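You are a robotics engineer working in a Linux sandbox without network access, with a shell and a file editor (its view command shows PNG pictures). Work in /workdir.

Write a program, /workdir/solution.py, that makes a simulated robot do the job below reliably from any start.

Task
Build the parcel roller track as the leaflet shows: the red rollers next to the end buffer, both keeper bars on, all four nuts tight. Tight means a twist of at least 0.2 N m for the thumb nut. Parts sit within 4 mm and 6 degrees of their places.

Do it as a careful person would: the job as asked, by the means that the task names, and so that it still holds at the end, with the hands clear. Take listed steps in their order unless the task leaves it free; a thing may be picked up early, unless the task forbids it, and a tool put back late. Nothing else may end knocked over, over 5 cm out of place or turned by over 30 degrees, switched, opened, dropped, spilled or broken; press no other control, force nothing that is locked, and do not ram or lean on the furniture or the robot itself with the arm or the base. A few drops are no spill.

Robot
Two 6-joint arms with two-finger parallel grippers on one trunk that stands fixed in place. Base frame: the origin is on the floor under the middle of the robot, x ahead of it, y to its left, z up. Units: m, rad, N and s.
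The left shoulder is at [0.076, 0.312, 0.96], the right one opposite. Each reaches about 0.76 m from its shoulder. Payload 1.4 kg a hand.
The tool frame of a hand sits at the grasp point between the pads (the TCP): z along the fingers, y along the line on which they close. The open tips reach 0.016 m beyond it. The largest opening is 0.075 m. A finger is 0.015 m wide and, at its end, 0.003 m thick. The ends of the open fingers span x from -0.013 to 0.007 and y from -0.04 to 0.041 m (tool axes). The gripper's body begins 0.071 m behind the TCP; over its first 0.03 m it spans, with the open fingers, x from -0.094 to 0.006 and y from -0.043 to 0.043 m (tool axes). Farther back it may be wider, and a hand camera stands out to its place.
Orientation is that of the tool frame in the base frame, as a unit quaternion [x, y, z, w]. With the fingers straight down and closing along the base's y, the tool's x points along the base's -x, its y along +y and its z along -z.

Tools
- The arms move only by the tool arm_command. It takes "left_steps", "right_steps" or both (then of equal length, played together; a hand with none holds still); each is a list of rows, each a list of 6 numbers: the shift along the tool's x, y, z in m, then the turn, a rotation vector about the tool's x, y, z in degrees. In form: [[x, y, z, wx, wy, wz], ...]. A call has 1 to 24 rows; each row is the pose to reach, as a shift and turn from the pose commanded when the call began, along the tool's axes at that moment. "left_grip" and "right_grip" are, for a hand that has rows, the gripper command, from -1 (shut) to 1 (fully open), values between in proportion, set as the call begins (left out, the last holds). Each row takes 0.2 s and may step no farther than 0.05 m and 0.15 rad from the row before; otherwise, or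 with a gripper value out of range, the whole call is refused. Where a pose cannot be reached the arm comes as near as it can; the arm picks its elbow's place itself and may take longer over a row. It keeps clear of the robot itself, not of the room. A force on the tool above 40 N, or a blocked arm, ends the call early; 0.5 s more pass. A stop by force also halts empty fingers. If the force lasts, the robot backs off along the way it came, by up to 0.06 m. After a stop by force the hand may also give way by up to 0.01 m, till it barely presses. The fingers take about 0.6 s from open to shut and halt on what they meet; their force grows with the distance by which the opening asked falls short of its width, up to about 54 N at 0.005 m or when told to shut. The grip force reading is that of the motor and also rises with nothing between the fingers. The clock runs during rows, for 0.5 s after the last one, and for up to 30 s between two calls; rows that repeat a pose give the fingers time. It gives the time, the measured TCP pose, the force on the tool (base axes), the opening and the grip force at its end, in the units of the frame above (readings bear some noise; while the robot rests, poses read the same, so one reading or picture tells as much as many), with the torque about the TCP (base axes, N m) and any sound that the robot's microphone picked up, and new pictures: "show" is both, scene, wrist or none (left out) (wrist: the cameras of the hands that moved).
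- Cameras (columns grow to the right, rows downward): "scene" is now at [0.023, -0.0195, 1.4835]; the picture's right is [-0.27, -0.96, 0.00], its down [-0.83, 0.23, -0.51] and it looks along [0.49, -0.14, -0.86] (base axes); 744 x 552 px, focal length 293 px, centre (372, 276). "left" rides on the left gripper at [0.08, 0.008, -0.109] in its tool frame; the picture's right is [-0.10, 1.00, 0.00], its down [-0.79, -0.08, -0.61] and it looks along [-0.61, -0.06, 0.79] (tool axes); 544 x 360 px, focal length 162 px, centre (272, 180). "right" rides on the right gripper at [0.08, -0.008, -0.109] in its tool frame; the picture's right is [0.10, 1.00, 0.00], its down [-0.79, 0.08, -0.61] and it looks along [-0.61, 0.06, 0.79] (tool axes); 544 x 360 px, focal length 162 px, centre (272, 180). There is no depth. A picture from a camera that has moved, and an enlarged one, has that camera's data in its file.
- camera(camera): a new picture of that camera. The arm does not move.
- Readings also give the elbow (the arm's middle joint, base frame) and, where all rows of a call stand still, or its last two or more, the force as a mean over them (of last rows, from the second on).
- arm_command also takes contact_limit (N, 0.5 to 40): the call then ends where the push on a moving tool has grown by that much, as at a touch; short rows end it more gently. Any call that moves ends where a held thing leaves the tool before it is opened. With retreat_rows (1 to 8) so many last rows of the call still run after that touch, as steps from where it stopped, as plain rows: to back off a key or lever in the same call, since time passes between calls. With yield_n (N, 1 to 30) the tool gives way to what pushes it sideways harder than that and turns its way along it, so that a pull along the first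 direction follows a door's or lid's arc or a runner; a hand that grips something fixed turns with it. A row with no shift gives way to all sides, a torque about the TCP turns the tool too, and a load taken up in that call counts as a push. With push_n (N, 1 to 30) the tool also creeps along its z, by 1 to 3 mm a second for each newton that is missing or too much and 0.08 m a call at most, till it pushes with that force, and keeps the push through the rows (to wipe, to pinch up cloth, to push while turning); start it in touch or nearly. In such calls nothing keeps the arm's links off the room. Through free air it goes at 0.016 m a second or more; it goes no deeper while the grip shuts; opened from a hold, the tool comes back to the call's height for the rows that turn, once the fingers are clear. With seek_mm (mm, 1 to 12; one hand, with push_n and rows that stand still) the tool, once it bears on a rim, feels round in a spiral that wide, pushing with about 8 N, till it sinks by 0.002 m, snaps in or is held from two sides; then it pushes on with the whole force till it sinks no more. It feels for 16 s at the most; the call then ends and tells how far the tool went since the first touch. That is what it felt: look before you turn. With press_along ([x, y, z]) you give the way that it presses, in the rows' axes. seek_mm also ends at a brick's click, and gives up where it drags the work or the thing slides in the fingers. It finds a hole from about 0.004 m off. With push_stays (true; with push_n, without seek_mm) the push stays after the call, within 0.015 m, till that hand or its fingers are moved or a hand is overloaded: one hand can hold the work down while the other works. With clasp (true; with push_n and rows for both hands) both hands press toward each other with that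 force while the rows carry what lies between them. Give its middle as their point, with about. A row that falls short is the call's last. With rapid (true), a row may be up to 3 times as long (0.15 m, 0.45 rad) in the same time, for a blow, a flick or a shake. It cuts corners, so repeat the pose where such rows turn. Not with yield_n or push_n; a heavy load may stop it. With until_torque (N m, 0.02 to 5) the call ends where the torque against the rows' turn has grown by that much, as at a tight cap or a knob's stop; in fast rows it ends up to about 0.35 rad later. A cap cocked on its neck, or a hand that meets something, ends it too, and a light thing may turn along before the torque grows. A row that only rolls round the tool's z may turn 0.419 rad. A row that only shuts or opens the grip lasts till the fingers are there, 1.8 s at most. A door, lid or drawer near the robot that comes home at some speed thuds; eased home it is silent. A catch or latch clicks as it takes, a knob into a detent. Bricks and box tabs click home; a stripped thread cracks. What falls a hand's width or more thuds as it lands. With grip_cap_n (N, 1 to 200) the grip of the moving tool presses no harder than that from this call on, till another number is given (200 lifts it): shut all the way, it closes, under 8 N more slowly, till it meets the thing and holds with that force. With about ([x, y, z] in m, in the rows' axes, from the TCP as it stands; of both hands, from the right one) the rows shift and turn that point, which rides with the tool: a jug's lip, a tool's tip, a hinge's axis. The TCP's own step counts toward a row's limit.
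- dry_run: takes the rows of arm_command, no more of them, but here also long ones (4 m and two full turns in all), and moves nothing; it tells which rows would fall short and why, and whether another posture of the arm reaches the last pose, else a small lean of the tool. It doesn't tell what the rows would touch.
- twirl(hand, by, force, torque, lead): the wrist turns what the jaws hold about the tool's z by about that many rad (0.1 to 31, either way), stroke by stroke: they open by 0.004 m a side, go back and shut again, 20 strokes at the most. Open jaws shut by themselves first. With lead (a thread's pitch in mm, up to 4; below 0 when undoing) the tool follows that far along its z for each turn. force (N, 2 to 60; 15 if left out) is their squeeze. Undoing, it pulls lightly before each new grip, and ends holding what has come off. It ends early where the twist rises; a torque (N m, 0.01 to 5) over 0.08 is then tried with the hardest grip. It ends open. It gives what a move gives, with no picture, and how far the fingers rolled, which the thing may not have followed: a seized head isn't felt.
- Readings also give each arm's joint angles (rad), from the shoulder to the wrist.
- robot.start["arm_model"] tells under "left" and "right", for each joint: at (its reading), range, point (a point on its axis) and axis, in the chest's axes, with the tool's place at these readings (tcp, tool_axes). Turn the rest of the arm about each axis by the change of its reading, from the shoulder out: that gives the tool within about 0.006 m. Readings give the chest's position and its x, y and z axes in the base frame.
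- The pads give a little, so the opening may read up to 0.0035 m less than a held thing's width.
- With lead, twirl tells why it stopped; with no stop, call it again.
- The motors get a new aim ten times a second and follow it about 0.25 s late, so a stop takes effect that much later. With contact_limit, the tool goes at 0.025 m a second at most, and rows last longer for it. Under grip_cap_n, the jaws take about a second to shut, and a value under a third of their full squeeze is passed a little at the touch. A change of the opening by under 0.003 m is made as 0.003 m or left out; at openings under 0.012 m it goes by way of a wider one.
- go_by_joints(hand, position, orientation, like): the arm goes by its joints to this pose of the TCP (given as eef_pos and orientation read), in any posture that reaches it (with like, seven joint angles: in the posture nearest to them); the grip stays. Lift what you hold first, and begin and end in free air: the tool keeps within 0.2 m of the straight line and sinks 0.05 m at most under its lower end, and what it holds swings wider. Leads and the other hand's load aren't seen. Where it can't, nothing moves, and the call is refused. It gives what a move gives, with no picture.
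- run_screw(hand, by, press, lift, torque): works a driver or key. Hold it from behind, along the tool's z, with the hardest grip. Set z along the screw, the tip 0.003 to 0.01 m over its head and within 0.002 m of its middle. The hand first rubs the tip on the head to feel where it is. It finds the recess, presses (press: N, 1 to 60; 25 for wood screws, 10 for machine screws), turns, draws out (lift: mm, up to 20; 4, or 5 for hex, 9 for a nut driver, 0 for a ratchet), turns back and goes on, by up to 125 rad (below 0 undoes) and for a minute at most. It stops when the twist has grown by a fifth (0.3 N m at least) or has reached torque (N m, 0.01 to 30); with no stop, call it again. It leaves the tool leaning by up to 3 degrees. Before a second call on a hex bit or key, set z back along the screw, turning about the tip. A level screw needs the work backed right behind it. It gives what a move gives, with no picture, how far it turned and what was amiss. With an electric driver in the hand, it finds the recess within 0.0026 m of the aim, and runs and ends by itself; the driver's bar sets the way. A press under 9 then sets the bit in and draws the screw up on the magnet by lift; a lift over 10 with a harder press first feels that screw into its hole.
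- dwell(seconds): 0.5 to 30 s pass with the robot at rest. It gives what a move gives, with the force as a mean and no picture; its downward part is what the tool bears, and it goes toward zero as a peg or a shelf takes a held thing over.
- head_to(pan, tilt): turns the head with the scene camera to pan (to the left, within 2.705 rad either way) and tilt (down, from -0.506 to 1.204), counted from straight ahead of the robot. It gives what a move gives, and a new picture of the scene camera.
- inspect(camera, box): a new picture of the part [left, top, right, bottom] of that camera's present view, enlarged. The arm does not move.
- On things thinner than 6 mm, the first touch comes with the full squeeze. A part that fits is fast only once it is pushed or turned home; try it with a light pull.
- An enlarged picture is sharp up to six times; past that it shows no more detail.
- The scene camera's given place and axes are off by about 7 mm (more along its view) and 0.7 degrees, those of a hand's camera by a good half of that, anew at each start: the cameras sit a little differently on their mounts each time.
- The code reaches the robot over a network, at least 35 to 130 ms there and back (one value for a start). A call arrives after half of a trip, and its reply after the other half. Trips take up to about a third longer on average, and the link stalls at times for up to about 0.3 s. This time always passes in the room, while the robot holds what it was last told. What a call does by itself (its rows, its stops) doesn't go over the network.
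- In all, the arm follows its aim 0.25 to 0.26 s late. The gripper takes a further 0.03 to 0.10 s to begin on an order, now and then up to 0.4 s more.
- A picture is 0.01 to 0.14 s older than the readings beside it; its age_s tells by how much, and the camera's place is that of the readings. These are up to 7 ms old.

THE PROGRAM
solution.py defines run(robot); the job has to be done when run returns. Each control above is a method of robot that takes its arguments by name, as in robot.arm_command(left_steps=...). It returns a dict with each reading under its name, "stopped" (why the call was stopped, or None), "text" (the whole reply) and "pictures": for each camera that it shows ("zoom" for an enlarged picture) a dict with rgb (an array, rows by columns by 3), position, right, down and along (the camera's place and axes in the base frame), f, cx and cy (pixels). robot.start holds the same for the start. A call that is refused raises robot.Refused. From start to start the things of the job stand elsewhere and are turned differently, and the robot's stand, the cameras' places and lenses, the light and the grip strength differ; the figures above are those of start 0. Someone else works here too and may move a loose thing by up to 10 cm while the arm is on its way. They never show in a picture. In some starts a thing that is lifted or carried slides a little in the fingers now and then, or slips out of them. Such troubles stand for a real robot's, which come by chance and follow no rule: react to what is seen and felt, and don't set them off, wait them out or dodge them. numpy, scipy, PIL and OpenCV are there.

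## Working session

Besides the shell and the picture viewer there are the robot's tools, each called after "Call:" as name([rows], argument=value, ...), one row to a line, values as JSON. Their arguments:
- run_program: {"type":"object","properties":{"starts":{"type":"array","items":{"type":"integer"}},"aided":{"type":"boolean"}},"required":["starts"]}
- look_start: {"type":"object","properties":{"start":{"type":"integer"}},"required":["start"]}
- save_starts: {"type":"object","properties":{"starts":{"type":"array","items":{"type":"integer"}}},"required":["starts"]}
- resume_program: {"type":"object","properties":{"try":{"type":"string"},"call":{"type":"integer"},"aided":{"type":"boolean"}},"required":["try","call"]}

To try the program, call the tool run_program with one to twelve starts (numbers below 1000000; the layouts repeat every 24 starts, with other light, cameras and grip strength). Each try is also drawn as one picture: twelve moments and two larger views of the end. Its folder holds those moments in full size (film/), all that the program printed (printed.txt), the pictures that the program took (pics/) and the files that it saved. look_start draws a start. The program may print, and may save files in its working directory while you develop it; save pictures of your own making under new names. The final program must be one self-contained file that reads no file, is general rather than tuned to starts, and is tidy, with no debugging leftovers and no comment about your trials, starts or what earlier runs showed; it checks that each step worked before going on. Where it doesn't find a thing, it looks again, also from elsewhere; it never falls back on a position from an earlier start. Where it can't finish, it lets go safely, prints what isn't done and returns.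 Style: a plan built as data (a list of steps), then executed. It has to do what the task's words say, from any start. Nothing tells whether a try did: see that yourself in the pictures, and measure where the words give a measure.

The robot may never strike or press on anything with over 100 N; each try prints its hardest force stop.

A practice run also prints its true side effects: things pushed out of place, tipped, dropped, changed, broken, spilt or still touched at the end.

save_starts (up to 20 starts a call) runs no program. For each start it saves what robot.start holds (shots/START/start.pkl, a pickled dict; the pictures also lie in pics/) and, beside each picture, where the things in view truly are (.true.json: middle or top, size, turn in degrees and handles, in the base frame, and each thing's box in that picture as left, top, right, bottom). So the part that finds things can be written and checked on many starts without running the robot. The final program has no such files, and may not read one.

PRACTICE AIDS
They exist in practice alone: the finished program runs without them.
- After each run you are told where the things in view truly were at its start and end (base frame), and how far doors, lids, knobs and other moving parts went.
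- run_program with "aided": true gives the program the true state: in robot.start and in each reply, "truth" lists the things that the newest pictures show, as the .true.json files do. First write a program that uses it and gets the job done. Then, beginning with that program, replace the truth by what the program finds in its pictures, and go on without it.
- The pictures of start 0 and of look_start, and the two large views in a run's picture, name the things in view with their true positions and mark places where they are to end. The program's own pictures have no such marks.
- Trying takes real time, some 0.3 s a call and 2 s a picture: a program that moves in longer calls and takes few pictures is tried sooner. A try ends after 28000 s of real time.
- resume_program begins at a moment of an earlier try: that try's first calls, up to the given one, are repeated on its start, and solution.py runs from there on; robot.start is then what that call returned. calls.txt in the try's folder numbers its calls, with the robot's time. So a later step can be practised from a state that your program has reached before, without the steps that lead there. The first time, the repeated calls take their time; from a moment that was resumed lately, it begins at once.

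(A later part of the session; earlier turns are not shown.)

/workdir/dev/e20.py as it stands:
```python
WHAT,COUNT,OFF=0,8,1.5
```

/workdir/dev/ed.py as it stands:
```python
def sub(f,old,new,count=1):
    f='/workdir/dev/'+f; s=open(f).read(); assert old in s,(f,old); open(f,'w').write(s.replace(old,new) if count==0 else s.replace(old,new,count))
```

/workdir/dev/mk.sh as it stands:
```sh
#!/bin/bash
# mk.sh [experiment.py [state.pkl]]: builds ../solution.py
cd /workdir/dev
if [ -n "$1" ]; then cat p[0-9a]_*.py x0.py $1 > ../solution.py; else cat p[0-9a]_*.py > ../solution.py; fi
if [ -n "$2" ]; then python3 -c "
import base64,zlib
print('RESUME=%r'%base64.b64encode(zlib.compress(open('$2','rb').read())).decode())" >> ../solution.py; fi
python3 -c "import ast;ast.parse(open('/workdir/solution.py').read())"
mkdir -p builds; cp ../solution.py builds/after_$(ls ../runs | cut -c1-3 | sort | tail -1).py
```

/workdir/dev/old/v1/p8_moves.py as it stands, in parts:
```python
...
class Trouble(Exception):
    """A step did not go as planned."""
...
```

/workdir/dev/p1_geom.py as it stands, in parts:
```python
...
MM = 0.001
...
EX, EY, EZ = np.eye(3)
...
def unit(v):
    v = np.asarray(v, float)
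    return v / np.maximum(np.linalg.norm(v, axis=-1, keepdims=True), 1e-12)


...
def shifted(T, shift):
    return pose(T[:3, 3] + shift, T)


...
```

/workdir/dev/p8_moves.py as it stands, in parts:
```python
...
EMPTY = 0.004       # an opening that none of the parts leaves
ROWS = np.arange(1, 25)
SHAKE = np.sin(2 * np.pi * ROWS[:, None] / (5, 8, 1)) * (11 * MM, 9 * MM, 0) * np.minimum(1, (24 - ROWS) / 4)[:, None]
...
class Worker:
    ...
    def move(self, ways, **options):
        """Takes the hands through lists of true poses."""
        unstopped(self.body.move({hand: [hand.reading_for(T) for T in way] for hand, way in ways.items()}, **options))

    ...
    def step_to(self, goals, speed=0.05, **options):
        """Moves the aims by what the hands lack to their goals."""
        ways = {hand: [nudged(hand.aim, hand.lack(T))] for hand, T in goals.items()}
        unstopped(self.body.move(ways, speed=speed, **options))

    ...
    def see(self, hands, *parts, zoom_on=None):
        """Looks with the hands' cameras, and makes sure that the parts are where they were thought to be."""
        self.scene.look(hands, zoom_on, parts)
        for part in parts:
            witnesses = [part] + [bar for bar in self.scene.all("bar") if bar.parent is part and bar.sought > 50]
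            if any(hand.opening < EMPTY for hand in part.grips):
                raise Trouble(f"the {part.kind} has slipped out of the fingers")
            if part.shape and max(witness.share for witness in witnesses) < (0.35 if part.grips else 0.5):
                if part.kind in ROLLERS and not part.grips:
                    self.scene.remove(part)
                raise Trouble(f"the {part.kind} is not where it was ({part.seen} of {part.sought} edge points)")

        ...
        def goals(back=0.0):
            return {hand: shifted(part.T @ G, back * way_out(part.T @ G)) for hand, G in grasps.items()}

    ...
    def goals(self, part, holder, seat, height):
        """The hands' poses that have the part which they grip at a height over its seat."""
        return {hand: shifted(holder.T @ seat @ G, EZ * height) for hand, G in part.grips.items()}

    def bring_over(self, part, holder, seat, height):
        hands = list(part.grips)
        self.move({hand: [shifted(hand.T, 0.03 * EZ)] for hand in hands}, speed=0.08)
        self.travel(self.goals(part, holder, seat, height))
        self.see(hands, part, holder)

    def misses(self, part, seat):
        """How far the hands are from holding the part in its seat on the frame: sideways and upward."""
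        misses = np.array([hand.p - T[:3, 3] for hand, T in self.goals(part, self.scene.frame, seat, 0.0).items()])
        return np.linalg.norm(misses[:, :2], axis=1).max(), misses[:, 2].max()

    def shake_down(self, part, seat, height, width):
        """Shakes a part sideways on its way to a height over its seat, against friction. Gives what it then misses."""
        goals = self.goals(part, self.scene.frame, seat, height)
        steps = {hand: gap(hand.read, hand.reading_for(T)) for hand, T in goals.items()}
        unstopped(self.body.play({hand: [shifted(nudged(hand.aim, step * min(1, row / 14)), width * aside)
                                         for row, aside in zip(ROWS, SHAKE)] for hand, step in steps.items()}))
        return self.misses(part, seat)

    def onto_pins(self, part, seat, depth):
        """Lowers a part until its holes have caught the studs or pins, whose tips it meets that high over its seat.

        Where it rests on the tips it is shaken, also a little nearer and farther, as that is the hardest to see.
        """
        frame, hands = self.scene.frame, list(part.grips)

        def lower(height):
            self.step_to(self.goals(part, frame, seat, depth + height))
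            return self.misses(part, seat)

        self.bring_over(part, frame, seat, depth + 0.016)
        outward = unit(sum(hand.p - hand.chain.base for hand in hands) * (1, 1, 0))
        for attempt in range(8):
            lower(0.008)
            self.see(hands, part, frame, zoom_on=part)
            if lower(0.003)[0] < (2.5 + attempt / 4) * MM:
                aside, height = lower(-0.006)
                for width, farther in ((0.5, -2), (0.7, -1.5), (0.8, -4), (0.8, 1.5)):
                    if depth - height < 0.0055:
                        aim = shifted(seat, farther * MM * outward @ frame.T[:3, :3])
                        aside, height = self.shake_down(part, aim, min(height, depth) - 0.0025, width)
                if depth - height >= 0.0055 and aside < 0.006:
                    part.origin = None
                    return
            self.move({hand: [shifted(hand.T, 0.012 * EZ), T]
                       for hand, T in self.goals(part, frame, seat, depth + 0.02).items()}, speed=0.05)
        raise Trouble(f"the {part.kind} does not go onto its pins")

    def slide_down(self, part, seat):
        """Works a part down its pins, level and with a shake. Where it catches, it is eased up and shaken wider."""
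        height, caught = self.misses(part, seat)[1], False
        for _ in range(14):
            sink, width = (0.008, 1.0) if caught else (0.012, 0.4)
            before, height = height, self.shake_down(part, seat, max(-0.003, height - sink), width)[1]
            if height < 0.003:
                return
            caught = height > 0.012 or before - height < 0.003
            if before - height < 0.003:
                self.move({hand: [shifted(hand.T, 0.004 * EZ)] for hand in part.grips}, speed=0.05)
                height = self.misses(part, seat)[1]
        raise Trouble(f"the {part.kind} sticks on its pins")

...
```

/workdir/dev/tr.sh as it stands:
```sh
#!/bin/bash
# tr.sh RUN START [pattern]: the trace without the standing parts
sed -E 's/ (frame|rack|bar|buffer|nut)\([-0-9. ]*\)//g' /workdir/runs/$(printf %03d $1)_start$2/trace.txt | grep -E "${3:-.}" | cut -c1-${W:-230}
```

Call:
resume_program(try="035_start105", call=303)

```text
start 105: the program crashed; ended at 496 s after 72 calls; force stops 0; side effects: track nut is still touched; picture: runs/045_start105/film.png
truly, at the start (base frame, m): steel roller middle [0.559, 0.232, 0.765], turned -64.0 degrees; steel roller middle [0.579, 0.191, 0.765], turned -64.0 degrees; steel roller middle [0.618, 0.11, 0.765], turned -64.0 degrees; steel roller middle [0.557, -0.475, 0.765], turned -82.0 degrees; steel roller middle [0.571, -0.564, 0.765], turned -82.0 degrees; steel roller middle [0.577, -0.608, 0.765], turned -82.0 degrees; brake roller middle [0.598, 0.151, 0.765], turned -64.0 degrees; brake roller middle [0.564, -0.519, 0.765], turned -82.0 degrees; keeper bar middle [0.351, -0.214, 0.748], turned -87.0 degrees; keeper bar middle [0.407, -0.196, 0.748], turned -92.0 degrees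; end buffer middle [0.683, -0.304, 0.765], turned 177.0 degrees; thumb nut middle [0.443, 0.057, 0.749], turned 124.0 degrees; thumb nut middle [0.353, 0.118, 0.749], turned 38.0 degrees; thumb nut middle [0.413, -0.436, 0.749], turned -163.0 degrees; thumb nut middle [0.421, -0.553, 0.749], turned -8.0 degrees; pen tray middle [0.02, 0.586, 0.854], turned -44.0 degrees
truly, at the end (base frame, m): steel roller middle [0.45, -0.089, 0.78], turned -90.0 degrees; steel roller middle [0.45, -0.134, 0.78], turned -90.0 degrees; steel roller middle [0.45, -0.044, 0.78], turned -90.0 degrees; steel roller middle [0.451, -0.268, 0.78], turned -90.0 degrees; steel roller middle [0.451, -0.179, 0.78], turned -90.0 degrees; steel roller middle [0.451, -0.224, 0.78], turned -90.0 degrees; brake roller middle [0.451, -0.313, 0.78], turned -90.0 degrees; brake roller middle [0.452, -0.358, 0.78], turned -90.0 degrees; keeper bar middle [0.525, -0.201, 0.793], turned -90.0 degrees; keeper bar middle [0.374, -0.202, 0.793], turned -90.0 degrees; end buffer middle [0.683, -0.304, 0.765], turned 177.0 degrees; thumb nut middle [0.443, 0.057, 0.749], turned 124.0 degrees; thumb nut middle [0.378, -0.017, 0.842], turned -2.0 degrees; thumb nut middle [0.404, -0.472, 0.749], turned -164.0 degrees; thumb nut middle [0.421, -0.553, 0.749], turned -8.0 degrees; track frame middle [0.449, -0.215, 0.777], turned -90.0 degrees
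10 44.99999999999999 -135.0
-0.0 -0.0: -0.2 -2.4 5.1 | -0.0 -1.6 -0.8 | -1.2 -0.0 -6.5 fr   0.5   0.0
 0.0  0.0: 0.0 -0.2 7.9 | 0.3 -0.6 -1.6 | -1.9 0.2 -7.4 fr   0.4  -0.1
 0.8  1.3: 1.9 -0.1 9.0 | 1.0 0.8 -0.8 | -0.5 0.6 -6.9 fr   0.3   0.1
 1.4  0.5: 4.0 -3.2 10.1 | 1.3 0.5 9.4 | L | 2.6 0.1 8.1 | 2.5 0.9 -0.7 | 2.3 1.1 -0.5 | 2.0 1.0 -0.6 | 0.3 -0.2 -0.7 | 1.5 0.8 -0.5 | 3.1 0.3 12.5 | L | 1.3 0.5 7.9 | 2.6 -0.5 -0.1 | 2.3 -0.9 0.2 | 2.2 -0.9 0.1 | 2.0 0.8 -0.4 | 2.2 0.8 -0.4 | 1.0 2.1 8.4 | L | 2.2 0.3 7.1 | 2.6 -1.1 -0.3 | 2.1 -1.0 -0.2 | 2.1 -0.4 -0.4 | -0.9 1.3 -7.1 fr   0.2   0.2
Traceback (most recent call last):
  File "solution.py", line 2307, in run
    j.onto_pins(part,shifted(seat,d*MM@frame.T[:3,:3]),depth); G0=part.grips[hand].copy() if G0 is None else G0
    ~~~~~~~~~~~^^^^^^^^^^^^^^^^^^^^^^^^^^^^^^^^^^^^^^^^^^^^^^
  File "solution.py", line 1501, in onto_pins
    self.bring_over(part, frame, seat, depth + 0.016)
    ~~~~~~~~~~~~~~~^^^^^^^^^^^^^^^^^^^^^^^^^^^^^^^^^^
  File "solution.py", line 1475, in bring_over
    self.see(hands, part, holder)
    ~~~~~~~~^^^^^^^^^^^^^^^^^^^^^
  File "solution.py", line 2304, in <lambda>
    j.misses=misses; see=j.see; j.see=lambda *a,**k:(log.append('L'),see(*a,**k))
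                                                                     ~~~^^^^^^^^
  File "solution.py", line 1436, in see
    raise Trouble(f"the {part.kind} is not where it was ({part.seen} of {part.sought} edge points)")
<run_path>.Trouble: the frame is not where it was (50 of 117 edge points)
```

```bash
cd /workdir/dev; export OMP_NUM_THREADS=1 OPENBLAS_NUM_THREADS=1; ./tr.sh 45 105 look | tail -8; grep -h -B3 TROUBLE ../runs/035_*/trace.txt | grep -B3 "not where" | cut -c1-220; cat rp.py; ls ../runs/045_start105/pics | tail -4
```

```text
 330  402.6   look l[  0.2   0.0   1.0  -0.1  -0.1   0.1] frame 58/119 rack 217/222 bar 37/43 bar 77/140 nut 37/50[ -0.7  -0.0   1.6  -0.4  -0.1   0.0]
 333  403.8   look l[ -0.2  -0.7  -0.6   0.2  -0.1  -0.1] frame 248/370 rack 213/214 bar 27/29 bar 240/336 nut 138/163[  1.0   0.0  -1.8   0.4  -1.7  -0.1]
 339  414.8   look l[ -0.1   0.5   0.7  -0.3   0.2  -0.0] frame 51/121 rack 208/210 bar 38/41 bar 72/139 nut 41/48[ -0.8  -0.1   1.4  -0.1   1.2   0.0]
 342  416.6   look l[  0.1  -0.2  -1.0   0.1  -0.1   0.1] frame 239/353 rack 220/226 bar 27/28 bar 233/294 nut 144/165[  0.7   0.0  -1.2   0.7  -2.6  -0.1]
 347  420.4   look l[ -0.3  -0.2  -0.1  -0.0  -0.1  -0.1] frame 261/377 rack 225/230 bar 29/31 bar 265/333 nut 138/160[  0.2   0.1  -0.3  -0.5  -0.4   0.0]
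 357  447.0   look l[  0.5   0.1   0.3  -0.1  -0.1   0.1] frame 252/381 rack 227/229 bar 29/31 bar 248/347 nut 151/163[  0.3   0.0  -0.5  -0.2   0.2   0.0]
 367  474.1   look l[  0.2   0.1  -0.2   0.2  -0.0   0.1] frame 199/325 rack 228/232 bar 27/29 bar 227/326 nut 149/162[ -0.3  -0.0   0.4  -0.1  -0.1   0.0]
 375  495.9   look l[ -1.0  -0.3   1.2  -0.1   0.3  -0.1] frame 50/117 rack 216/222 bar 33/38 bar 55/132 nut 40/50[ -0.7   0.1   1.0   0.2   1.8   0.0]
 692 1097.7 MARK thumb nut 4 on and tight
 692 1097.7 take nut(0.436 -0.561 0.748 129) right tilt 10
 695 1105.0   look r[ -0.7  -1.0  -0.0   0.3  -0.2  -0.5] frame 160/182 rack 90/98 bar 113/115 bar 27/35 nut 0/64
 695 1105.0 TROUBLE the nut is not where it was (0 of 64 edge points)
--
 396  536.1 MARK thumb nut 2 on and tight
 396  536.1 take nut(0.380 -0.406 0.749 130) right tilt 10
 400  542.1   look r[ -1.4   0.2   0.0   0.1  -0.1   0.3] frame 47/97 rack 19/72 bar 158/182 bar 101/109
 400  542.1 TROUBLE the nut is not where it was (2 of 49 edge points)
--
 402  544.8 survey missing [] frame(0.482 -0.111 0.740 -90) rack(0.556 0.261 0.740 -100) rack(0.619 -0.471 0.740 104) buffer(0.676 -0.297 0.765 -170) nut(0.380 -0.407 0.749 130) nut(0.445 -0.409 0.749 131) nut(0.389 0.17
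 402  544.8 take nut(0.380 -0.407 0.749 130) right tilt 10
 405  550.1   look r[ -0.7  -0.7   0.3  -0.0  -0.0  -0.0] frame 43/104 bar 147/171 bar 103/110 rack 20/75
 405  550.1 TROUBLE the nut is not where it was (2 of 51 edge points)
--
 407  552.8 survey missing [] frame(0.482 -0.111 0.740 -90) rack(0.556 0.261 0.740 -100) rack(0.619 -0.471 0.740 104) buffer(0.676 -0.297 0.765 -170) nut(0.381 -0.407 0.749 130) nut(0.445 -0.409 0.749 131) nut(0.389 0.17
 407  552.8 take nut(0.381 -0.407 0.749 130) right tilt 10
 410  558.6   look r[  0.1   0.1   0.5   0.1   0.0   0.0] frame 43/105 bar 155/172 bar 102/111 rack 23/66
 410  558.6 TROUBLE the nut is not where it was (2 of 51 edge points)
--
 412  561.4 survey missing [] frame(0.482 -0.111 0.740 -90) rack(0.556 0.261 0.740 -100) rack(0.619 -0.471 0.740 104) buffer(0.676 -0.297 0.765 -170) nut(0.380 -0.408 0.749 130) nut(0.445 -0.409 0.749 131) nut(0.389 0.17
 412  561.4 take nut(0.380 -0.408 0.749 130) right tilt 10
 415  566.9   look r[ -0.6  -0.0   0.1  -0.1   0.0  -0.1] frame 42/96 bar 155/175 bar 103/113 rack 22/65
 415  566.9 TROUBLE the nut is not where it was (3 of 50 edge points)
--
 417  569.7 survey missing [] frame(0.482 -0.111 0.740 -90) rack(0.556 0.261 0.740 -100) rack(0.619 -0.471 0.740 104) buffer(0.676 -0.297 0.765 -170) nut(0.381 -0.408 0.749 130) nut(0.445 -0.409 0.749 131) nut(0.389 0.17
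 417  569.7 take nut(0.381 -0.408 0.749 130) right tilt 10
 420  575.2   look r[ -0.4   0.2  -0.2   0.1   0.0  -0.0] frame 49/100 bar 156/172 bar 103/111 rack 21/71
 420  575.2 TROUBLE the nut is not where it was (2 of 51 edge points)
--
 422  578.0 survey missing [] frame(0.482 -0.111 0.740 -90) rack(0.556 0.261 0.740 -100) rack(0.619 -0.471 0.740 104) buffer(0.676 -0.297 0.765 -170) nut(0.380 -0.408 0.749 130) nut(0.445 -0.409 0.749 131) nut(0.389 0.17
 422  578.0 take nut(0.380 -0.408 0.749 130) right tilt 10
 425  583.3   look r[  0.2   0.9   0.3  -0.0  -0.0  -0.0] frame 46/104 bar 145/170 bar 105/115 rack 20/74
 425  583.3 TROUBLE the nut is not where it was (3 of 50 edge points)
"""Offline replays: at(run,start,call) gives the job (in the present code) as it stood after that call of a logged try."""
from lib import *
import os,re,glob,io,contextlib
from PIL import Image
_x0=open('/workdir/dev/x0.py').read()
exec(compile(_x0,'x0','exec'))
class End(BaseException): pass
def folder(run,start): return f'/workdir/runs/{run:03d}_start{start}'
_logs={}
def log_of(run,start):
    if (run,start) not in _logs:
        d=folder(run,start); L=pickle.load(open(d+'/log.pkl','rb'))
        files=sorted((f for f in glob.glob(d+'/pics/*.png') if not f.split('/')[-1].startswith('000')),key=lambda f:int(f.split('/')[-1].split('_')[0])); k=0
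        for c in L['log']:
            for name,shot in c['reply']['pictures'].items(): assert name in files[k],(name,files[k]); shot['file']=files[k]; k+=1
        marks=[(int(l.split()[0]),l.split('MARK ')[1].strip()) for l in open(d+'/trace.txt') if ' MARK ' in l]
        L['marks'],L['base']=marks,marks[0][0]
        _logs[run,start]=L
    return _logs[run,start]
def reply_of(L,call):
    r=dict(L['log'][call-1-L['base']]['reply']); r['pictures']={k:dict(v,rgb=np.array(Image.open(v['file']).convert('RGB'))) for k,v in r['pictures'].items()}; return r
class Fake:
    class Refused(Exception): pass
    def __init__(s,L,call,end=10**9,loose=False): s.L,s.i,s.end,s.start,s.loose=L,call,end,L['start'],loose
    def __getattr__(s,name):
        def f(**k):
            L=s.L
            if s.i>=s.end or s.i-L['base']>=len(L['log']): raise End(f'call {s.i}')
            if L['log'][s.i-L['base']]['name']!=name: raise End(f'call {s.i+1}: {name} asked, log has {L["log"][s.i-L["base"]]["name"]}')
            s.i+=1; return reply_of(L,s.i)
        return f
def state_at(run,start,call):
    cache=f'/tmp/states/{run}_{start}_{call}.pkl'; d=folder(run,start)
    if os.path.exists(f'{d}/state_{call}.pkl'): return pickle.load(open(f'{d}/state_{call}.pkl','rb'))
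    if not os.path.exists(cache):
        os.makedirs('/tmp/states',exist_ok=True); L=log_of(run,start)
        c0,name=[m for m in L['marks'] if m[0]<=call and m[1]!='free hands'][-1]
        c1,n1=[m for m in L['marks'] if m[0]<=call][-1]; recover=n1=='free hands'; c0=c1
        G={}; exec(compile(open(d+'/solution.py').read(),'solution','exec'),G); G['RESUME']=None; G['DROPS']={}; G['mark']=lambda *a:None; G['_TRACE'][0]=open('/dev/null','w')
        r=G['Logged'](Fake(L,c0,call)); r.state=pickle.load(open(f'{d}/state_{c0}.pkl','rb')); r.start=r.state['start']; r.base=c0
        j=G['make'](r); G['PLAN']=[('recover',lambda j:(j.free_hands(),j.find_parts()))]*recover+G['PLAN'][[e[0] for e in G['PLAN']].index(G['FIRST'] if name=='recover' else name):]
        try:
            with contextlib.redirect_stdout(io.StringIO()): G['work'](j)
        except End as e:
            if r._r.i!=call: print('replay ended at',e)
        pickle.dump(G['state_of'](j),open(cache,'wb'))
    return pickle.load(open(cache,'rb'))
def at(run,start,call,trace=True):
    import sys
    st=state_at(run,start,call); L=log_of(run,start); _TRACE[0]=sys.stdout if trace else open('/dev/null','w')
    r=Logged(Fake(L,call)); r.state=st; r.start=st['start']; r.base=call
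    j=make(r); shots=j.shots=[]; old=j.body.developed
    def developed(*a): shots.append(old(*a)); return shots[-1]
    j.body.developed=developed
    return j
def show(j,pictures=None,mag=1.3,path='/tmp/m.png',cols=2):
    ims=[overlay(p,j.scene.things,mag=mag*544/p.size[0],wanted=[t for t in j.scene.things if t.kind!='hand']) for p in pictures or j.shots]
    montage(ims,min(cols,len(ims)),path)
def next_look(j):
    """Does the look that the log has next."""
    f=j.body.robot._r; L=f.L; calls=L['log'][f.i-L['base']:][:4]; hands=[]
    for c in calls:
        if c['name']=='camera' and c['args']['camera'] not in [h.side for h in hands]: hands.append(j.hands[HANDS.index(c['args']['camera'])])
        else: break
    zoom=None
    if len(calls)>len(hands) and calls[len(hands)]['name']=='inspect' and hands[0].calibrated: zoom=min(j.scene.parts,key=lambda p:length(p.p-hands[0].p))
    j.scene.look(hands,zoom); return hands
if __name__=='__main__':
    import sys
    pics=[];ims=[]
    for spec in sys.argv[1:]:
        run,start,call=map(int,spec.split(':')); j=at(run,start,call); next_look(j)
        ims+=[overlay(p,j.scene.things,mag=float(os.environ.get('MAG',1.3))*544/p.size[0],wanted=[t for t in j.scene.things if t.kind!='hand']) for p in j.shots]
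    montage(ims,min(2,len(ims)),'/tmp/m.png')
409_zoom.json
409_zoom.png
418_left.json
418_left.png
```

```bash
cd /workdir/dev; cat p7_scene.py
```

```text
# ---------------------------------------------------------------- what lies where

def on_frame(x, y, z):
    return pose(np.array([x, y, z]) * MM)


ROLLER_SEATS = [on_frame(x, 0, AXLE_Z) for x in SLOTS]
BAR_SEATS = [on_frame(np.mean(STUDS), y, RAIL_TOP + 8) for y in (-RAIL_Y, RAIL_Y)]
NUT_SEATS = [on_frame(x, y, RAIL_TOP + 16 + 9) for y in (-RAIL_Y, RAIL_Y) for x in STUDS]
BUFFER_SEAT = on_frame(PIN_X, 0, TIE_TOP + 25)
RACK_SEATS = [on_frame(x, 0, RACK_AXLE_Z) for x in RACK_SLOTS]
ROLLERS = ("steel", "red")
KIT = {"frame": 1, "rack": 2, "steel": 6, "red": 2, "bar": 2, "nut": 4, "buffer": 1}
PLAY = {"bar": doubt((0.3, 0.3, 0.1), 0.03), "nut": doubt((0.3, 0.3, 3), (1, 1, 0)), "buffer": doubt((0.5, 0.5, 2), 1),
        **dict.fromkeys(ROLLERS, doubt((0.3, 1.5, 0.2), (0.1, 0, 0.2)))}
ASIDE = [np.r_[side * far * axis, 0, 0, 0]                                                      # further guesses
         for far in (0.012, 0.028) for axis in (EY, EX, EZ) for side in (1, -1)]
SLIDES = [np.array([x * MM, 0, z * MM, 0, angle * DEG, 0])                                      # between the pads
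          for angle in (0, 8, -8) for x, z in ((0, 0), (0, -5), (0, 5), (5, 0), (-5, 0))][1:]
SIDES = [turn(EZ * yaw * DEG) @ turn(EY * tilt * DEG)                                           # of a fallen nut
         for tilt, step in ((0, 360), (180, 360), (90, 45), (45, 90), (135, 90)) for yaw in range(0, 360, step)]
DEPTHS = list(product((0, -0.02, 0.02, -0.04, 0.04), repeat=2))                                 # of a long part's ends
MOUNTS = list(product((0, -0.007, 0.007), (0, -0.007, 0.007), (0.012, -0.012, 0)))              # of a hand's camera
CELL = 0.0025
CELLS = CELL * np.mgrid[80:320, -280:280, :1].transpose(1, 2, 3, 0)[:, :, 0]                    # on the table
SPOTS = CELLS[::4, ::4]
COLOURS = {"frame": BLUE, "rack": WOOD, "bar": YELLOW, "buffer": BLACK, "nut": BLACK, "red": RED, "steel": STEEL}
YAWS = {"frame": (0, 180), "rack": (0, 90), "bar": (0,), "buffer": (90, 75, 105, 60, 120), "nut": (0,),
        **dict.fromkeys(ROLLERS, (90,))}        # that a part may have against the length of its patch in a picture
# The parts that may fall, as rows of balls: the place along the part and the radius of each, in mm.
BALLS = {"bar": [(x, 8) for x in range(-190, 191, 5)], "nut": [(0, 9)],
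         **dict.fromkeys(ROLLERS, [(x, 14.1) for x in range(-52, 53, 13)] + [(x, 3.8) for x in (-78, -71, 71, 78)])}


def first_of(option):
    return option[0]


def cells_of(points, step=CELL):
    """The indices of the points in the table's grid of that step."""
    cells = np.round((np.clip(points, CELLS[0, 0], SPOTS[-1, -1]) - CELLS[0, 0]) / step).astype(int)
    return cells[..., 0], cells[..., 1]


def ball_floor(relief, radius):
    """How high the middle of a ball rests over each cell of a relief."""
    n = int(radius / CELL)
    rise = radius ** 2 - np.square(CELL * np.mgrid[-n:n + 1, -n:n + 1]).sum(0)
    return grey_dilation(relief, footprint=rise > 0, structure=np.sqrt(np.abs(rise)))


def lies_flat(part, shift=MM, tilt=DEG):
    return abs(part.local[2, 3] + part.shape.low[2]) < shift and part.local[2, 2] > np.cos(tilt)


def colour_match(picture, things, thing):
    """How well the picture's colours agree with the thing's, where it should be in sight (0 to 1)."""
    (shape, T), = picture.place([thing])
    outline = np.clip(picture.project(apply(T, shape.points)), 0, picture.size - 1)
    grid = np.stack(np.meshgrid(*np.linspace(outline.min(0), outline.max(0), 45).T), -1).reshape(-1, 2)
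    rays = picture.rays(grid)
    depth, colour, _ = cast([(shape, T)], rays)
    hit = np.flatnonzero(np.isfinite(depth))
    hit = hit[depth[hit] < cast(picture.place([t for t in things if t is not thing]), rays[hit])[0]]
    if len(hit) < 10:
        return 0.0
    return likeness(picture.sample(grid[None, hit], 1)[0], picture.green)[np.arange(len(hit)), colour[hit]].mean()


def overlap(a, b):
    inner = apply(inv(b.T) @ a.T, 0.5 * a.shape.points)
    return np.all((inner > b.shape.low) & (inner < b.shape.high), 1).any()


class Scene:
    """The parts on the table, found in the scene camera's picture and followed up in the hands' pictures."""

    USUAL_HEIGHT = 0.74     # of a workbench: the first guess, which the fit corrects

    def __init__(self, body):
        self.body, self.parts = body, []
        self.mistaken = []      # sightings that a close look did not bear out
        self.table = Thing("table", pose(EZ * self.USUAL_HEIGHT))
        self.eye, self.box, self.space, self.levelled = None, None, None, False

    @property
    def things(self):
        return self.parts + [t for hand in self.body.hands for t in [hand] + hand.fingers]

    @property
    def frame(self):
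        return next(iter(self.all("frame")), None)

    def all(self, *kinds):
        return [part for part in self.parts if part.kind in kinds]

    def add(self, parent, kind, local, seat=None):
        self.parts.append(Thing(kind, parent.T @ local, parent))
        self.parts[-1].seat = seat
        return self.parts[-1]

    def remove(self, part):
        self.parts = [other for other in self.parts if part not in other.line]

    def at(self, holder, seat):
        """The part that sits in a seat of the frame or a rack."""
        return next((part for part in self.parts
                     if part.parent is holder and length((part.local[:3, 3] - seat[:3, 3])[:2]) < 6 * MM), None)

    def on_studs(self, bar):
        return any(bar is self.at(self.frame, seat) for seat in BAR_SEATS)

    def is_new(self, part):
        return not any(overlap(part, other) for other in self.parts + self.mistaken if other.kind == part.kind)

    def on_level(self, picture, pixels, height):
        """Where the pixels' rays meet the level at that height over the table (x, y)."""
        T = picture.camera.T
        rays = picture.rays(pixels) @ T[:3, :3].T
        return T[:2, 3] + rays[:, :2] * ((self.table.p[2] + height - T[2, 3]) / np.minimum(rays[:, 2], -0.05))[:, None]

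    @staticmethod
    def colours_of(picture):
        """Each pixel's likeness to the colours, and whether it lies within the table's outline."""
        like = likeness(cv2.GaussianBlur(picture.rgb, (0, 0), 0.8), picture.green)
        lit = (like[..., TABLE] > 0.6) & (picture.rgb[..., 1] > 0.6 * picture.green[1])
        lit = cv2.morphologyEx(lit.astype(np.uint8), cv2.MORPH_OPEN, np.ones((5, 5), np.uint8))
        outlines = cv2.findContours(lit, cv2.RETR_EXTERNAL, cv2.CHAIN_APPROX_SIMPLE)[0]
        inside = np.zeros(lit.shape, np.uint8)
        if outlines:
            largest = max(map(cv2.contourArea, outlines))
            hull = cv2.convexHull(np.vstack([o for o in outlines if cv2.contourArea(o) > 0.05 * largest]))
            cv2.fillConvexPoly(inside, hull, 1)
        return like, inside > 0

    def within_reach(self, points):
        return np.min([np.linalg.norm(points[..., :2] - hand.chain.base[:2], axis=-1) for hand in self.body.hands], 0) < 0.73

    def unexplained(self, picture, mask, like=None):
        """The mask without the pixels that should show a known thing; given their likenesses, in just its colour."""
        colour = cast(picture.place(self.things), picture.rays(np.c_[columns, rows] + 0.5))[1]
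        known = colour != TABLE
        if like is not None:
            known &= (colour >= HOLE) | (like[rows, columns, colour] > 0.25)
        mask = mask.astype(np.uint8)
        mask[rows[known], columns[known]] = 0
        return cv2.morphologyEx(mask, cv2.MORPH_OPEN, np.ones((3, 3), np.uint8))

    def patches(self, picture, mask, height, join):
        """The patches of a mask that no known thing covers, as rectangles on a level: middle, size and yaw."""
        mask = self.unexplained(picture, mask)
        width = 2 * int(join * picture.f / 2) + 1
        count, labels = cv2.connectedComponents(cv2.dilate(mask, np.ones((width, width), np.uint8)))
        points, labels = self.on_level(picture, np.c_[columns, rows] + 0.5, height), labels[rows, columns]
        for label in np.argsort(-np.bincount(labels, minlength=count)):
            if (labels == label).sum() > (0.012 * picture.f) ** 2:
                middle, (a, b), angle = cv2.minAreaRect(points[labels == label].astype(np.float32))
                yield np.array(middle), np.array([max(a, b), min(a, b)]), (angle + 90 * (a < b)) * DEG

    def flat_guesses(self, picture, kind, mask):
        """Groups of poses flat on the table that the unexplained patches of the kind's colour suggest."""
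        shape = SHAPES[kind]
        size = shape.high - shape.low
        rest = 0 if kind == "frame" else -shape.low[2]
        own, join = np.sort(size[:2])[::-1], {"frame": 0.03, "rack": 0.035}.get(kind, 0.002)
        for middle, seen, yaw in self.patches(picture, mask, rest + (shape.high + shape.low)[2] / 2, join):
            if self.within_reach(middle) and 0.55 * own[0] < seen[0] < 1.3 * own[0] + size[2]:
                spare = seen - own - np.clip(seen - own, 0, size[2])
                options = [(0, -s / 2, s / 2) if abs(s) > 0.015 else (0,) for s in spare]
                yield [flat_pose([*middle, rest], yaw) @ flat_pose([x, y, 0], extra * DEG)
                       for x, y, extra in product(*options, YAWS[kind])]

    def relief(self):
        """How high the known parts stand over each cell of the table."""
        eye = CELLS.mean((0, 1)) + 50 * EZ
        rays = unit(CELLS - eye).reshape(-1, 3)
        depth = cast([(part.shape, inv(self.table.T @ pose(eye)) @ part.T) for part in self.parts], rays)[0]
        return np.maximum(eye[2] + depth * rays[:, 2], 0).reshape(CELLS.shape[:2])

    def fallen_guesses(self, picture, kind, mask, like):
        """Groups of poses in which a part would rest on the table or on others, and cover unexplained pixels of the mask."""
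        along, radii = np.array(BALLS[kind]).T * MM
        girth, half, relief = radii.max(), along.max() + radii.max(), self.relief()
        floors = {radius: ball_floor(relief, radius) for radius in set(radii)}
        signs = self.unexplained(picture, mask, like) - 1.0 * ~mask
        signs, view = cv2.GaussianBlur(signs, (0, 0), 0.004 * picture.f), inv(picture.camera.T) @ self.table.T

        def sign_at(points):
            pixels = np.clip(picture.project(apply(view, points)), 0, picture.size - 1).astype(int)
            return signs[pixels[..., 1], pixels[..., 0]]

        rests = (CELLS + floors[girth][..., None] * EZ)[::2, ::2]
        likely = np.max([sign_at(rests + rise * EZ) for rise in (0, 0.015, 0.03)], 0) > 0.2
        spots, found = CELLS[::2, ::2][likely & self.within_reach(rests)], []
        slopes = np.array(sorted(range(-20, 21), key=abs)) * 0.0025 / half
        for yaw in np.arange(0, np.pi, 0.008 / half):
            way, side, _ = turn(EZ * yaw).T
            heights = np.array([floors[radius][cells_of(spots + x * way)] for x, radius in zip(along, radii)])
            levels = np.array([(heights - slope * along[:, None]).max(0) for slope in slopes])
            middles, axes = spots + levels.min(0)[:, None] * EZ, way + slopes[levels.argmin(0), None] * EZ
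            spine = middles + along[radii == girth, None, None] * axes
            around = np.concatenate([[*spine + end * (girth + 0.009) * side, middles + end * (half + 0.009) * axes]
                                     for end in (-1, 1)])
            scores = sign_at(spine).mean(0) - np.maximum(sign_at(around), 0).mean(0)
            found += [(scores[i], pose(middles[i], turn(EZ * yaw) @ turn(-EY * np.arctan(axes[i, 2]))))
                      for i in np.argsort(-scores)[:60] if scores[i] > 0.15]
        while found:
            T = max(found, key=first_of)[1]
            found = [other for other in found if length((other[1] - T)[:3, 3]) > 0.012]
            if kind == "nut":
                yield [pose(T[:3, 3] + 0.004 * EZ * (1 - abs(R[2, 2])), R) for R in SIDES[:10]]
            else:
                yield [T @ flat_pose((0, 0, 0), np.pi / 2 * (kind in ROLLERS))]

    def fill(self, picture, holder, seats, kinds, rises=(0,)):
        """Adds the missing parts that the picture shows in a holder's empty seats, or that much above them."""
        for seat in seats:
            options = [Thing(kind, holder.T @ shifted(seat, EZ * rise), holder)
                       for kind, rise in product(kinds, rises) if kind in self.missing() and not self.at(holder, seat)]
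            matches = [colour_match(picture, self.things, option) for option in options]
            if max(matches, default=0) > 0.55:
                best = options[np.argmax(matches)]
                self.add(holder, best.kind, best.local, None if best.kind == "bar" else seat)

    def fill_seats(self, picture, holder):
        if holder.kind == "rack":
            self.fill(picture, holder, RACK_SEATS, ROLLERS)
        elif holder.kind == "frame":
            self.fill(picture, holder, BAR_SEATS, ("bar",))
            self.fill(picture, holder, ROLLER_SEATS, ROLLERS)
            if all(self.at(holder, seat) for seat in BAR_SEATS):
                self.fill(picture, holder, NUT_SEATS, ("nut",), (0, 0.006))
                self.fill(picture, holder, [BUFFER_SEAT], ("buffer",))

    def tried(self, picture, kind, local, load):
        """Fits a part from a guess of its pose and its load. Gives its score, and the part with what it truly holds."""
        part = self.add(self.table, kind, local)
        part.fallen = kind in BALLS and not lies_flat(part)
        load = [self.add(part, *item) for item in load]
        doubts = {part: self.doubt_about(part) if part.fallen else flat_doubt(10, 0 if kind == "nut" else 8)}
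        if kind == "frame" and not self.levelled:
            doubts[picture.camera] = doubt((0, 0, 15), 0)
        level = picture.camera.local
        fit([picture], self.things, doubts, (0.025, 0.014, 0.008), [part] + load)
        self.parts = [other for other in self.parts if other not in load or colour_match(picture, self.things, other) > 0.5]
        self.fill_seats(picture, part)
        group = [other for other in self.parts if part in other.line]
        score = fit([picture], self.things, doubts, (0.006, 0.004), group) * colour_match(picture, self.things, part)
        self.remove(part)
        level, picture.camera.local = picture.camera.local, level
        return score, [other for other in group if other in [part] + load or other.share > 0.45], level

    def good_trials(self, picture, kind, guesses, least, load=()):
        """The best trial of each group of guesses, where it scores at least that much."""
        trials = [max((self.tried(picture, kind, T, load) for T in group), key=first_of) for group in guesses]
        return sorted((trial for trial in trials if trial[0] > least), key=first_of, reverse=True)

    def find_flat(self, picture, kind, mask, earlier):
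        """Adds the missing parts of a kind that lie flat. What can fall is, after the first time, sought only where it was."""
        load = [(part.kind, part.local, part.seat) for part in earlier if part.parent.kind == kind == "frame"]
        count = None
        while kind in self.missing() and count != len(self.parts):
            count = len(self.parts)
            guesses = [[part.local] for part in earlier if part.kind == kind and part.parent is self.table]
            if not (earlier and kind in BALLS):
                guesses += islice(self.flat_guesses(picture, kind, mask), 8)
            for _, group, level in self.good_trials(picture, kind, guesses, 0.6 if kind in BALLS else 0.4, load):
                if kind in self.missing() and self.is_new(group[0]):
                    self.parts += group
                    picture.camera.local = level

    def find_fallen(self, picture, kind, mask, like):
        """Adds the missing parts of a kind wherever they lie. Of rival poses, the one that explains the most wins."""
        while kind in self.missing():
            guesses = [*islice(self.flat_guesses(picture, kind, mask), 6), *islice(self.fallen_guesses(picture, kind, mask, like), 6)]
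            trials = self.good_trials(picture, kind, guesses, 0.4)
            found = [(score * np.sqrt(part.sought), part) for score, (part,), _ in trials if self.is_new(part)]
            if not found:
                return
            self.parts.append(max(found, key=first_of)[1])

    def find_missing(self, picture, earlier):
        """Adds the missing parts that the picture shows. What the earlier frame held is checked and kept."""
        like, inside = self.colours_of(picture)
        masks = {kind: (like[..., colour] > 0.5) & inside for kind, colour in COLOURS.items()}
        for kind in COLOURS:
            self.find_flat(picture, kind, masks[kind], earlier)
        if self.frame:
            masks["nut"] |= masks["bar"]        # the boss is yellow
            for kind in BALLS:
                self.find_fallen(picture, kind, masks[kind], like)
            for holder in self.all("frame", "rack"):
                self.fill_seats(picture, holder)

    def aim_head(self, pan):
        """Turns the head to the table, and picks the part of its view round the blue frame."""
        shot = self.body.call("head_to", pan=pan, tilt=0.98)["pictures"]["scene"]
        self.eye, self.levelled = Thing("camera", told_pose(shot)), False
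        picture = self.body.developed("scene", shot, self.eye)
        like, inside = self.colours_of(picture)
        self.parts, self.box = [], None
        for middle, size, _ in self.patches(picture, (like[..., BLUE] > 0.5) & inside, 0.03, 0.03):
            if size[0] > 0.3:
                corners = [[*middle + (x, y), self.table.p[2]] for x in (-0.26, 0.3) for y in (-0.56, 0.56)]
                pixels = picture.project(apply(inv(self.eye.T), corners))
                half = picture.size / 2 * min(1, (np.ptp(pixels, axis=0) / picture.size).max())
                centre = np.clip((pixels.min(0) + pixels.max(0)) / 2, half, picture.size - half)
                self.box = np.r_[centre - half, centre + half]
                return

    def survey(self):
        """Finds all parts anew with the scene camera, whose head turns this way and that until it has the frame."""
        earlier = self.parts
        for pan in (None, 0.0, 0.35, -0.35)[self.eye is None:]:
            if pan is not None:
                self.aim_head(pan)
            picture, self.parts = self.body.picture("scene", self.eye, self.box), []
            self.find_missing(picture, earlier)
            if self.frame:
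                break
        else:
            self.parts = earlier
            raise Trouble("the frame is not in sight")
        doubts = {part: flat_doubt(3, 0 if part.kind == "nut" else 2) for part in self.parts if part.parent is self.table}
        if not self.levelled:
            doubts.update({self.table: doubt((0, 0, 3), 0), picture.camera: doubt(7, 0.5)})
            self.levelled = True
        fit([picture], self.things, doubts, (0.008, 0.005, 0.004))
        self.map_table(picture)

    def map_table(self, picture):
        """Notes for each spot how far the table round it is free of all but the known parts."""
        like, inside = self.colours_of(picture)
        points = apply(inv(self.eye.T) @ self.table.T, SPOTS)
        grid = picture.project(points).astype(np.float32)
        inside, green = (cv2.remap(mask.astype(np.uint8), grid, None, cv2.INTER_NEAREST)
                         for mask in (inside, like[..., TABLE] > 0.4))
        known = np.isfinite(cast(picture.place(self.parts), unit(points).reshape(-1, 3))[0]).reshape(inside.shape)
        bare = inside & (green | cv2.dilate(known.astype(np.uint8), np.ones((3, 3), np.uint8)))
        self.space = 0.01 * cv2.distanceTransform(np.pad(bare, 1), cv2.DIST_L2, 5)[1:-1, 1:-1] - 0.005

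    def room_at(self, points):
        """How far the table is free round each of the points."""
        room = self.space[cells_of(points, 0.01)]
        for part in self.parts:
            if part.parent is self.table:
                own = apply(inv(part.T), points * (1, 1, 0) + EZ * (self.table.p[2] + 0.01))
                room = np.minimum(room, np.maximum(part.shape.low - own, own - part.shape.high).max(1))
        return room

    def missing(self):
        return [kind for kind in KIT if len(self.all(kind)) < KIT[kind]]

    def close_up(self, hand, picture, point):
        """An enlarged picture of a hand's camera, round a point."""
        centre, half = picture.project(apply(inv(hand.camera.T), point)), picture.size / 9
        centre = np.clip(centre, half, picture.size - half)
        return self.body.picture(hand.side, hand.camera, np.r_[centre - half, centre + half])

    def calibrate(self, hand, picture):
        """Finds where the camera truly sits on the hand, from the outlines of the fingers."""
        things, camera = [hand] + hand.fingers, hand.camera
        pictures = [picture, self.close_up(hand, picture, hand.p)]
        trials = [(0.6, camera.local)]
        for camera.local in [camera.local] + [hand.mount @ pose(shift) for shift in MOUNTS]:
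            fit([picture], things, {camera: doubt((4, 4, 8), 0)}, (0.1, 0.07, 0.04, 0.02), hand.fingers)
            share = fit(pictures, things, {camera: doubt((3, 3, 6), 0.1)}, (0.02, 0.012, 0.006), hand.fingers)
            trials.append((share, camera.local))
            hand.calibrated = share > 0.82
            if hand.calibrated:
                break
        camera.local = max(trials, key=first_of)[1]

    def search(self, pictures, doubts, wanted, movers, slack, steps, wide=False):
        """Fits from where things should be; if that does not convince, more widely and with the movers nudged."""
        before, best = {thing: thing.local for thing in doubts}, None
        for attempt, step in enumerate([np.zeros(6), np.zeros(6), *steps][wide:], wide):
            for thing in doubts:
                thing.local = nudged(before[thing], step * (thing in movers))
            share = fit(pictures, self.things, doubts, slack if attempt else slack[2:], wanted)
            if movers[0].kind == "hand":        # long edges alone also fit a pose that is off along them
                share = min(share, *(0.25 + weakest_share(picture, self.things, wanted) for picture in pictures))
            agreed = best and all(length((thing.local - best[1][thing])[:3, 3]) < 2 * MM for thing in movers)
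            if not best or share > best[0]:
                best = share, {thing: thing.local for thing in doubts}
            if share > (0.5 if agreed else 0.72):
                break
        for thing, local in best[1].items():
            thing.local = local

    def doubt_about(self, part):
        """How far a part may be from where it is thought to be, on what carries it."""
        spin = part.kind != "nut"
        turns = np.array([1, part.kind not in ROLLERS, spin])
        if part.fallen:
            return doubt(6, (5 if spin else 15) * turns)
        if part.parent is self.table:
            return flat_doubt(2, spin)
        if part.grips:
            across = np.square(next(iter(part.grips.values()))[:3, 1])
            return doubt(4 - 2 * across, (3 + 2 * across) * turns)
        return doubt((4, 2, 2), (1, 0.5, 0.5)) if part.seat is None else PLAY[part.kind]

    def locate(self, pictures, part):
        """Fits a fallen part from several guesses: a nut from all sides, a long part with its ends nearer and farther."""
        middle, sight, trials = part.local[:3, 3], unit(part.p - self.eye.p), []
        tilt = np.cross(part.T[:3, part.shape.high.argmax()], sight) / part.shape.high.max()
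        nearby = [nudged(part.local, np.r_[sight * (a + b), tilt * (a - b)] / 2) for a, b in DEPTHS]
        for part.local in [pose(middle, R) for R in SIDES] if part.kind == "nut" else nearby:
            share = fit(pictures, self.things, {part: self.doubt_about(part)}, (0.09, 0.05, 0.025, 0.012, 0.006), [part])
            trials.append((share * colour_match(pictures[-1], self.things, part), part.local))
            if trials[-1][0] > 0.75 and part.kind != "nut":
                break
        part.local = max(trials, key=first_of)[1]

    def sort_in(self, part):
        """Counts a part that has been located as no longer fallen if it stands upright or lies in a slot."""
        if part.kind == "nut" and lies_flat(part, 7 * MM, 20 * DEG):
            part.local, part.fallen = pose([*part.local[:2, 3], -part.shape.low[2]]), False
        for holder in self.all("frame", "rack") if part.kind in ROLLERS else ():
            for seat in RACK_SEATS if holder.kind == "rack" else ROLLER_SEATS:
                ends = apply(inv(holder.T @ seat) @ part.T, np.outer((-1, 1), EY * RAIL_Y * MM))
                if np.all(np.abs(ends) < np.array([4, RAIL_Y + 8, 4.5]) * MM):
                    part.parent, part.local, part.seat, part.fallen = holder, seat, seat, False

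    def look(self, hands, zoom_on=None, sought=()):
        """Fits the hands, what they hold and the parts near them to new pictures of the hands' cameras.

        Of the fallen parts, only the sought ones are fitted. Gives the pictures.
        """
        pictures = [self.body.picture(hand.side, hand.camera) for hand in hands]
        for hand, picture in zip(hands, pictures):
            if not hand.calibrated and hand.opening > 0.02 and not any(hand in part.grips for part in self.parts):
                self.calibrate(hand, picture)
        held = [part for part in self.parts if part.grips]
        for part in held:
            part.follow()
        for part in self.parts:
            if part.seat is not None:
                part.local = nudged(part.seat, gap(part.seat, part.local) * (PLAY[part.kind] * (1, 1, 1, 0, 0, 0) > MM))
        near = [part for part in self.parts if (part in sought or not part.fallen)
                and any(part.shape.distance(apply(inv(part.T), [hand.p]))[0] < 0.22 for hand in hands)]
        firm = [part for part in near if not part.grips and not part.fallen]
        doubts = {hand: hand.unsure() for hand in hands} | {part: self.doubt_about(part) for part in near}
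        self.search(pictures, {thing: doubts[thing] for thing in hands + firm}, firm, hands,
                    (0.14, 0.09, 0.05, 0.025, 0.012), ASIDE, any(doubts[hand][3:].max() > 1.5 * DEG for hand in hands))
        if zoom_on is not None:
            pictures += [self.close_up(hand, picture, hand.p if hands[1:] else zoom_on.p)
                         for hand, picture in zip(hands, pictures)]
        for part in held:
            part.follow()
            self.search(pictures, {part: doubts[part]}, [part], [part], (0.07, 0.04, 0.025, 0.012),
                        SLIDES[:4] if part.kind == "bar" else SLIDES)
        for part in near:
            if part.fallen:
                self.locate(pictures, part)
        fit(pictures, self.things, doubts, (0.012,) if zoom_on is None else (0.02, 0.012, 0.006), near)
        for hand in hands:
            hand.learn()
        for part in held:
            part.hold(part.grips)
        return pictures
```

```bash
cd /workdir/dev; export OMP_NUM_THREADS=1 OPENBLAS_NUM_THREADS=1; ./tr.sh 35 105 | awk '/MARK thumb nut 1/,/MARK thumb nut 2/' | grep look | head -5; MAG=2.2 python3 rp.py 35:105:$(./tr.sh 35 105 | awk '/MARK thumb nut 1/,/MARK thumb nut 2/' | grep look | sed -n 2p | awk '{print $1-1}')
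```

```text
 306  370.5   look l[  0.9  -2.2   1.6  -0.4  -0.1  -0.1] frame 72/87 rack 29/30 bar 97/99 bar 136/153 nut 66/66
 312  377.9   look l[  0.2   0.9   0.7   0.0   0.2   0.0] frame 69/118 rack 209/213 bar 51/56 bar 82/136 nut 35/48[ -0.6  -0.1   1.0  -0.0   1.5   0.0]
 315  379.2   look l[  0.1   0.1  -0.8  -0.1   0.1  -0.1] frame 164/346 rack 195/198 bar 34/38 bar 267/349 nut 137/166[  1.2   0.2  -1.8   0.2  -3.3  -0.0]
 320  382.8   look l[ -0.3  -0.3  -0.0   0.1  -0.0  -0.0] frame 239/369 rack 208/215 bar 38/43 bar 294/406 nut 128/167[ -0.0  -0.1   0.1   0.0   0.1  -0.0]
 326  387.5   look l[ -0.0  -0.5   0.3  -0.1  -0.0  -0.1] frame 195/296 rack 207/212 bar 38/42 bar 281/393 nut 116/162[  0.1   0.0  -0.2   0.6   0.5  -0.1]
 312    0.0   look l[  0.2   0.9   0.7   0.0   0.2   0.0] frame 69/118 rack 209/213 bar 51/56 bar 82/136 nut 35/48[ -0.6  -0.1   1.0  -0.0   1.5   0.0]
```

View /tmp/m.png

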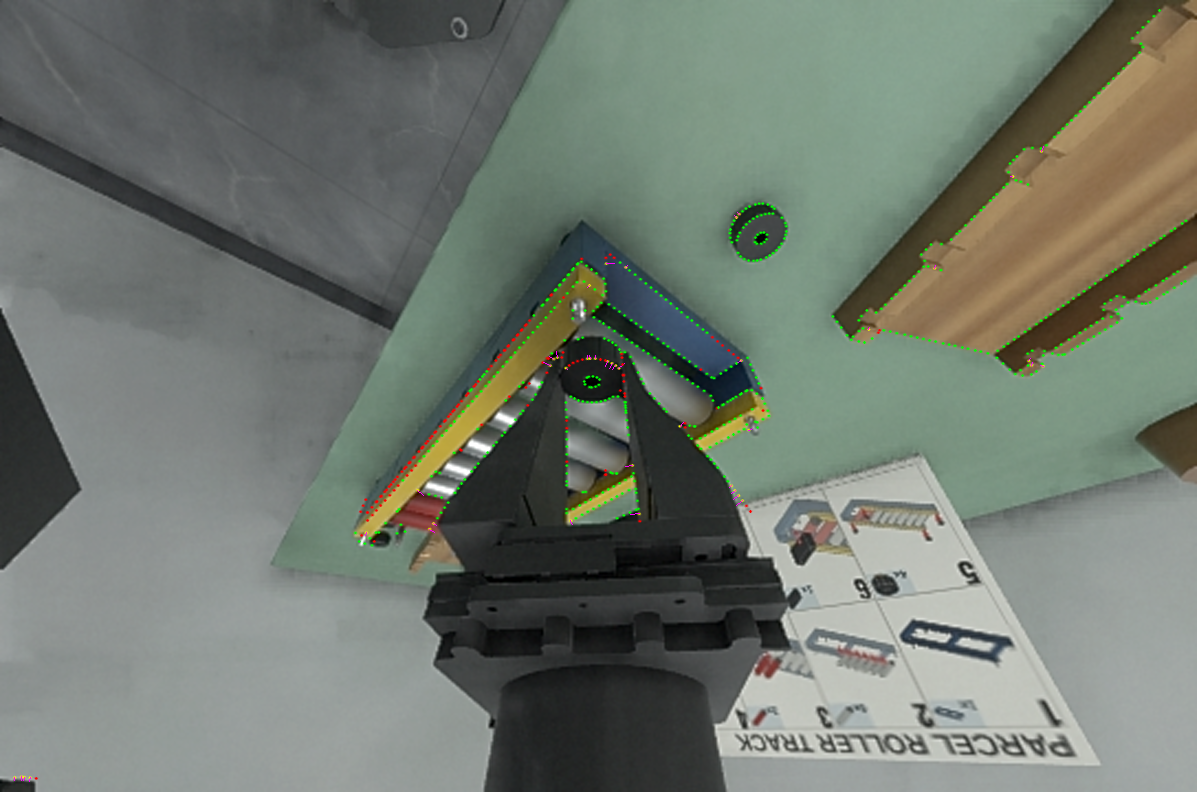

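```bash
cd /workdir/dev; export OMP_NUM_THREADS=1 OPENBLAS_NUM_THREADS=1; cat > e_tmp.py <<'E'
from ed import sub
s=open('p8_moves.py').read()
a=s.index("    def onto_pins("); b=s.index("    def slide_down(")
s=s[:a]+'''    def onto_pins(self, part, seat, depth):
        """Lowers and shakes a part until its holes catch the studs or pins, whose tips it meets that high over its seat.

        A single camera is least sure along its line of sight, so later tries aim a little nearer and farther.
        """
        frame, hands = self.scene.frame, list(part.grips)

        def lower(height):
            self.step_to(self.goals(part, frame, aim, depth + height))
            return self.misses(part, aim)

        self.bring_over(part, frame, seat, depth + 0.016)
        sight = unit(hands[0].camera.T[:3, 2] * (1, 1, 0)) @ frame.T[:3, :3] * MM * (len(hands) == 1)
        for attempt, farther in enumerate((-0.5, -1, 0, -2, 1.5, -0.5, -3.5, 3, -1, 0)):
            aim = shifted(seat, sight * farther)
            lower(0.008)
            self.see(hands, part, frame, zoom_on=part)
            if lower(0.003)[0] < (2.5 + attempt / 4) * MM:
                aside, height = lower(-0.006)
                for width in (0.5, 0.7, 0.9)[:3 // len(hands)]:
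                    if depth - height < CAUGHT:     # under load the soft wrist gives way from the camera's side
                        aside, height = self.shake_down(part, shifted(aim, -1.5 * sight), min(height, depth) - 0.002, width)
                if depth - height >= CAUGHT and aside < 0.006:
                    part.origin = None
                    return
            self.move({hand: [shifted(hand.T, 0.012 * EZ), T]
                       for hand, T in self.goals(part, frame, aim, depth + 0.02).items()}, speed=0.05)
        raise Trouble(f"the {part.kind} does not go onto its pins")

'''+s[b:]
open('p8_moves.py','w').write(s)
sub('p8_moves.py',"ROWS = np.arange","CAUGHT = 0.0055     # a part that has sunk this far below the tips of its pins is on them\nROWS = np.arange")
sub('p8_moves.py',"bar.sought > 50","bar.sought > 25")
E
python3 e_tmp.py; ./mk.sh "e19.py e20.py" ../runs/035_start105/state_303.pkl
```

```text
(no output)
```

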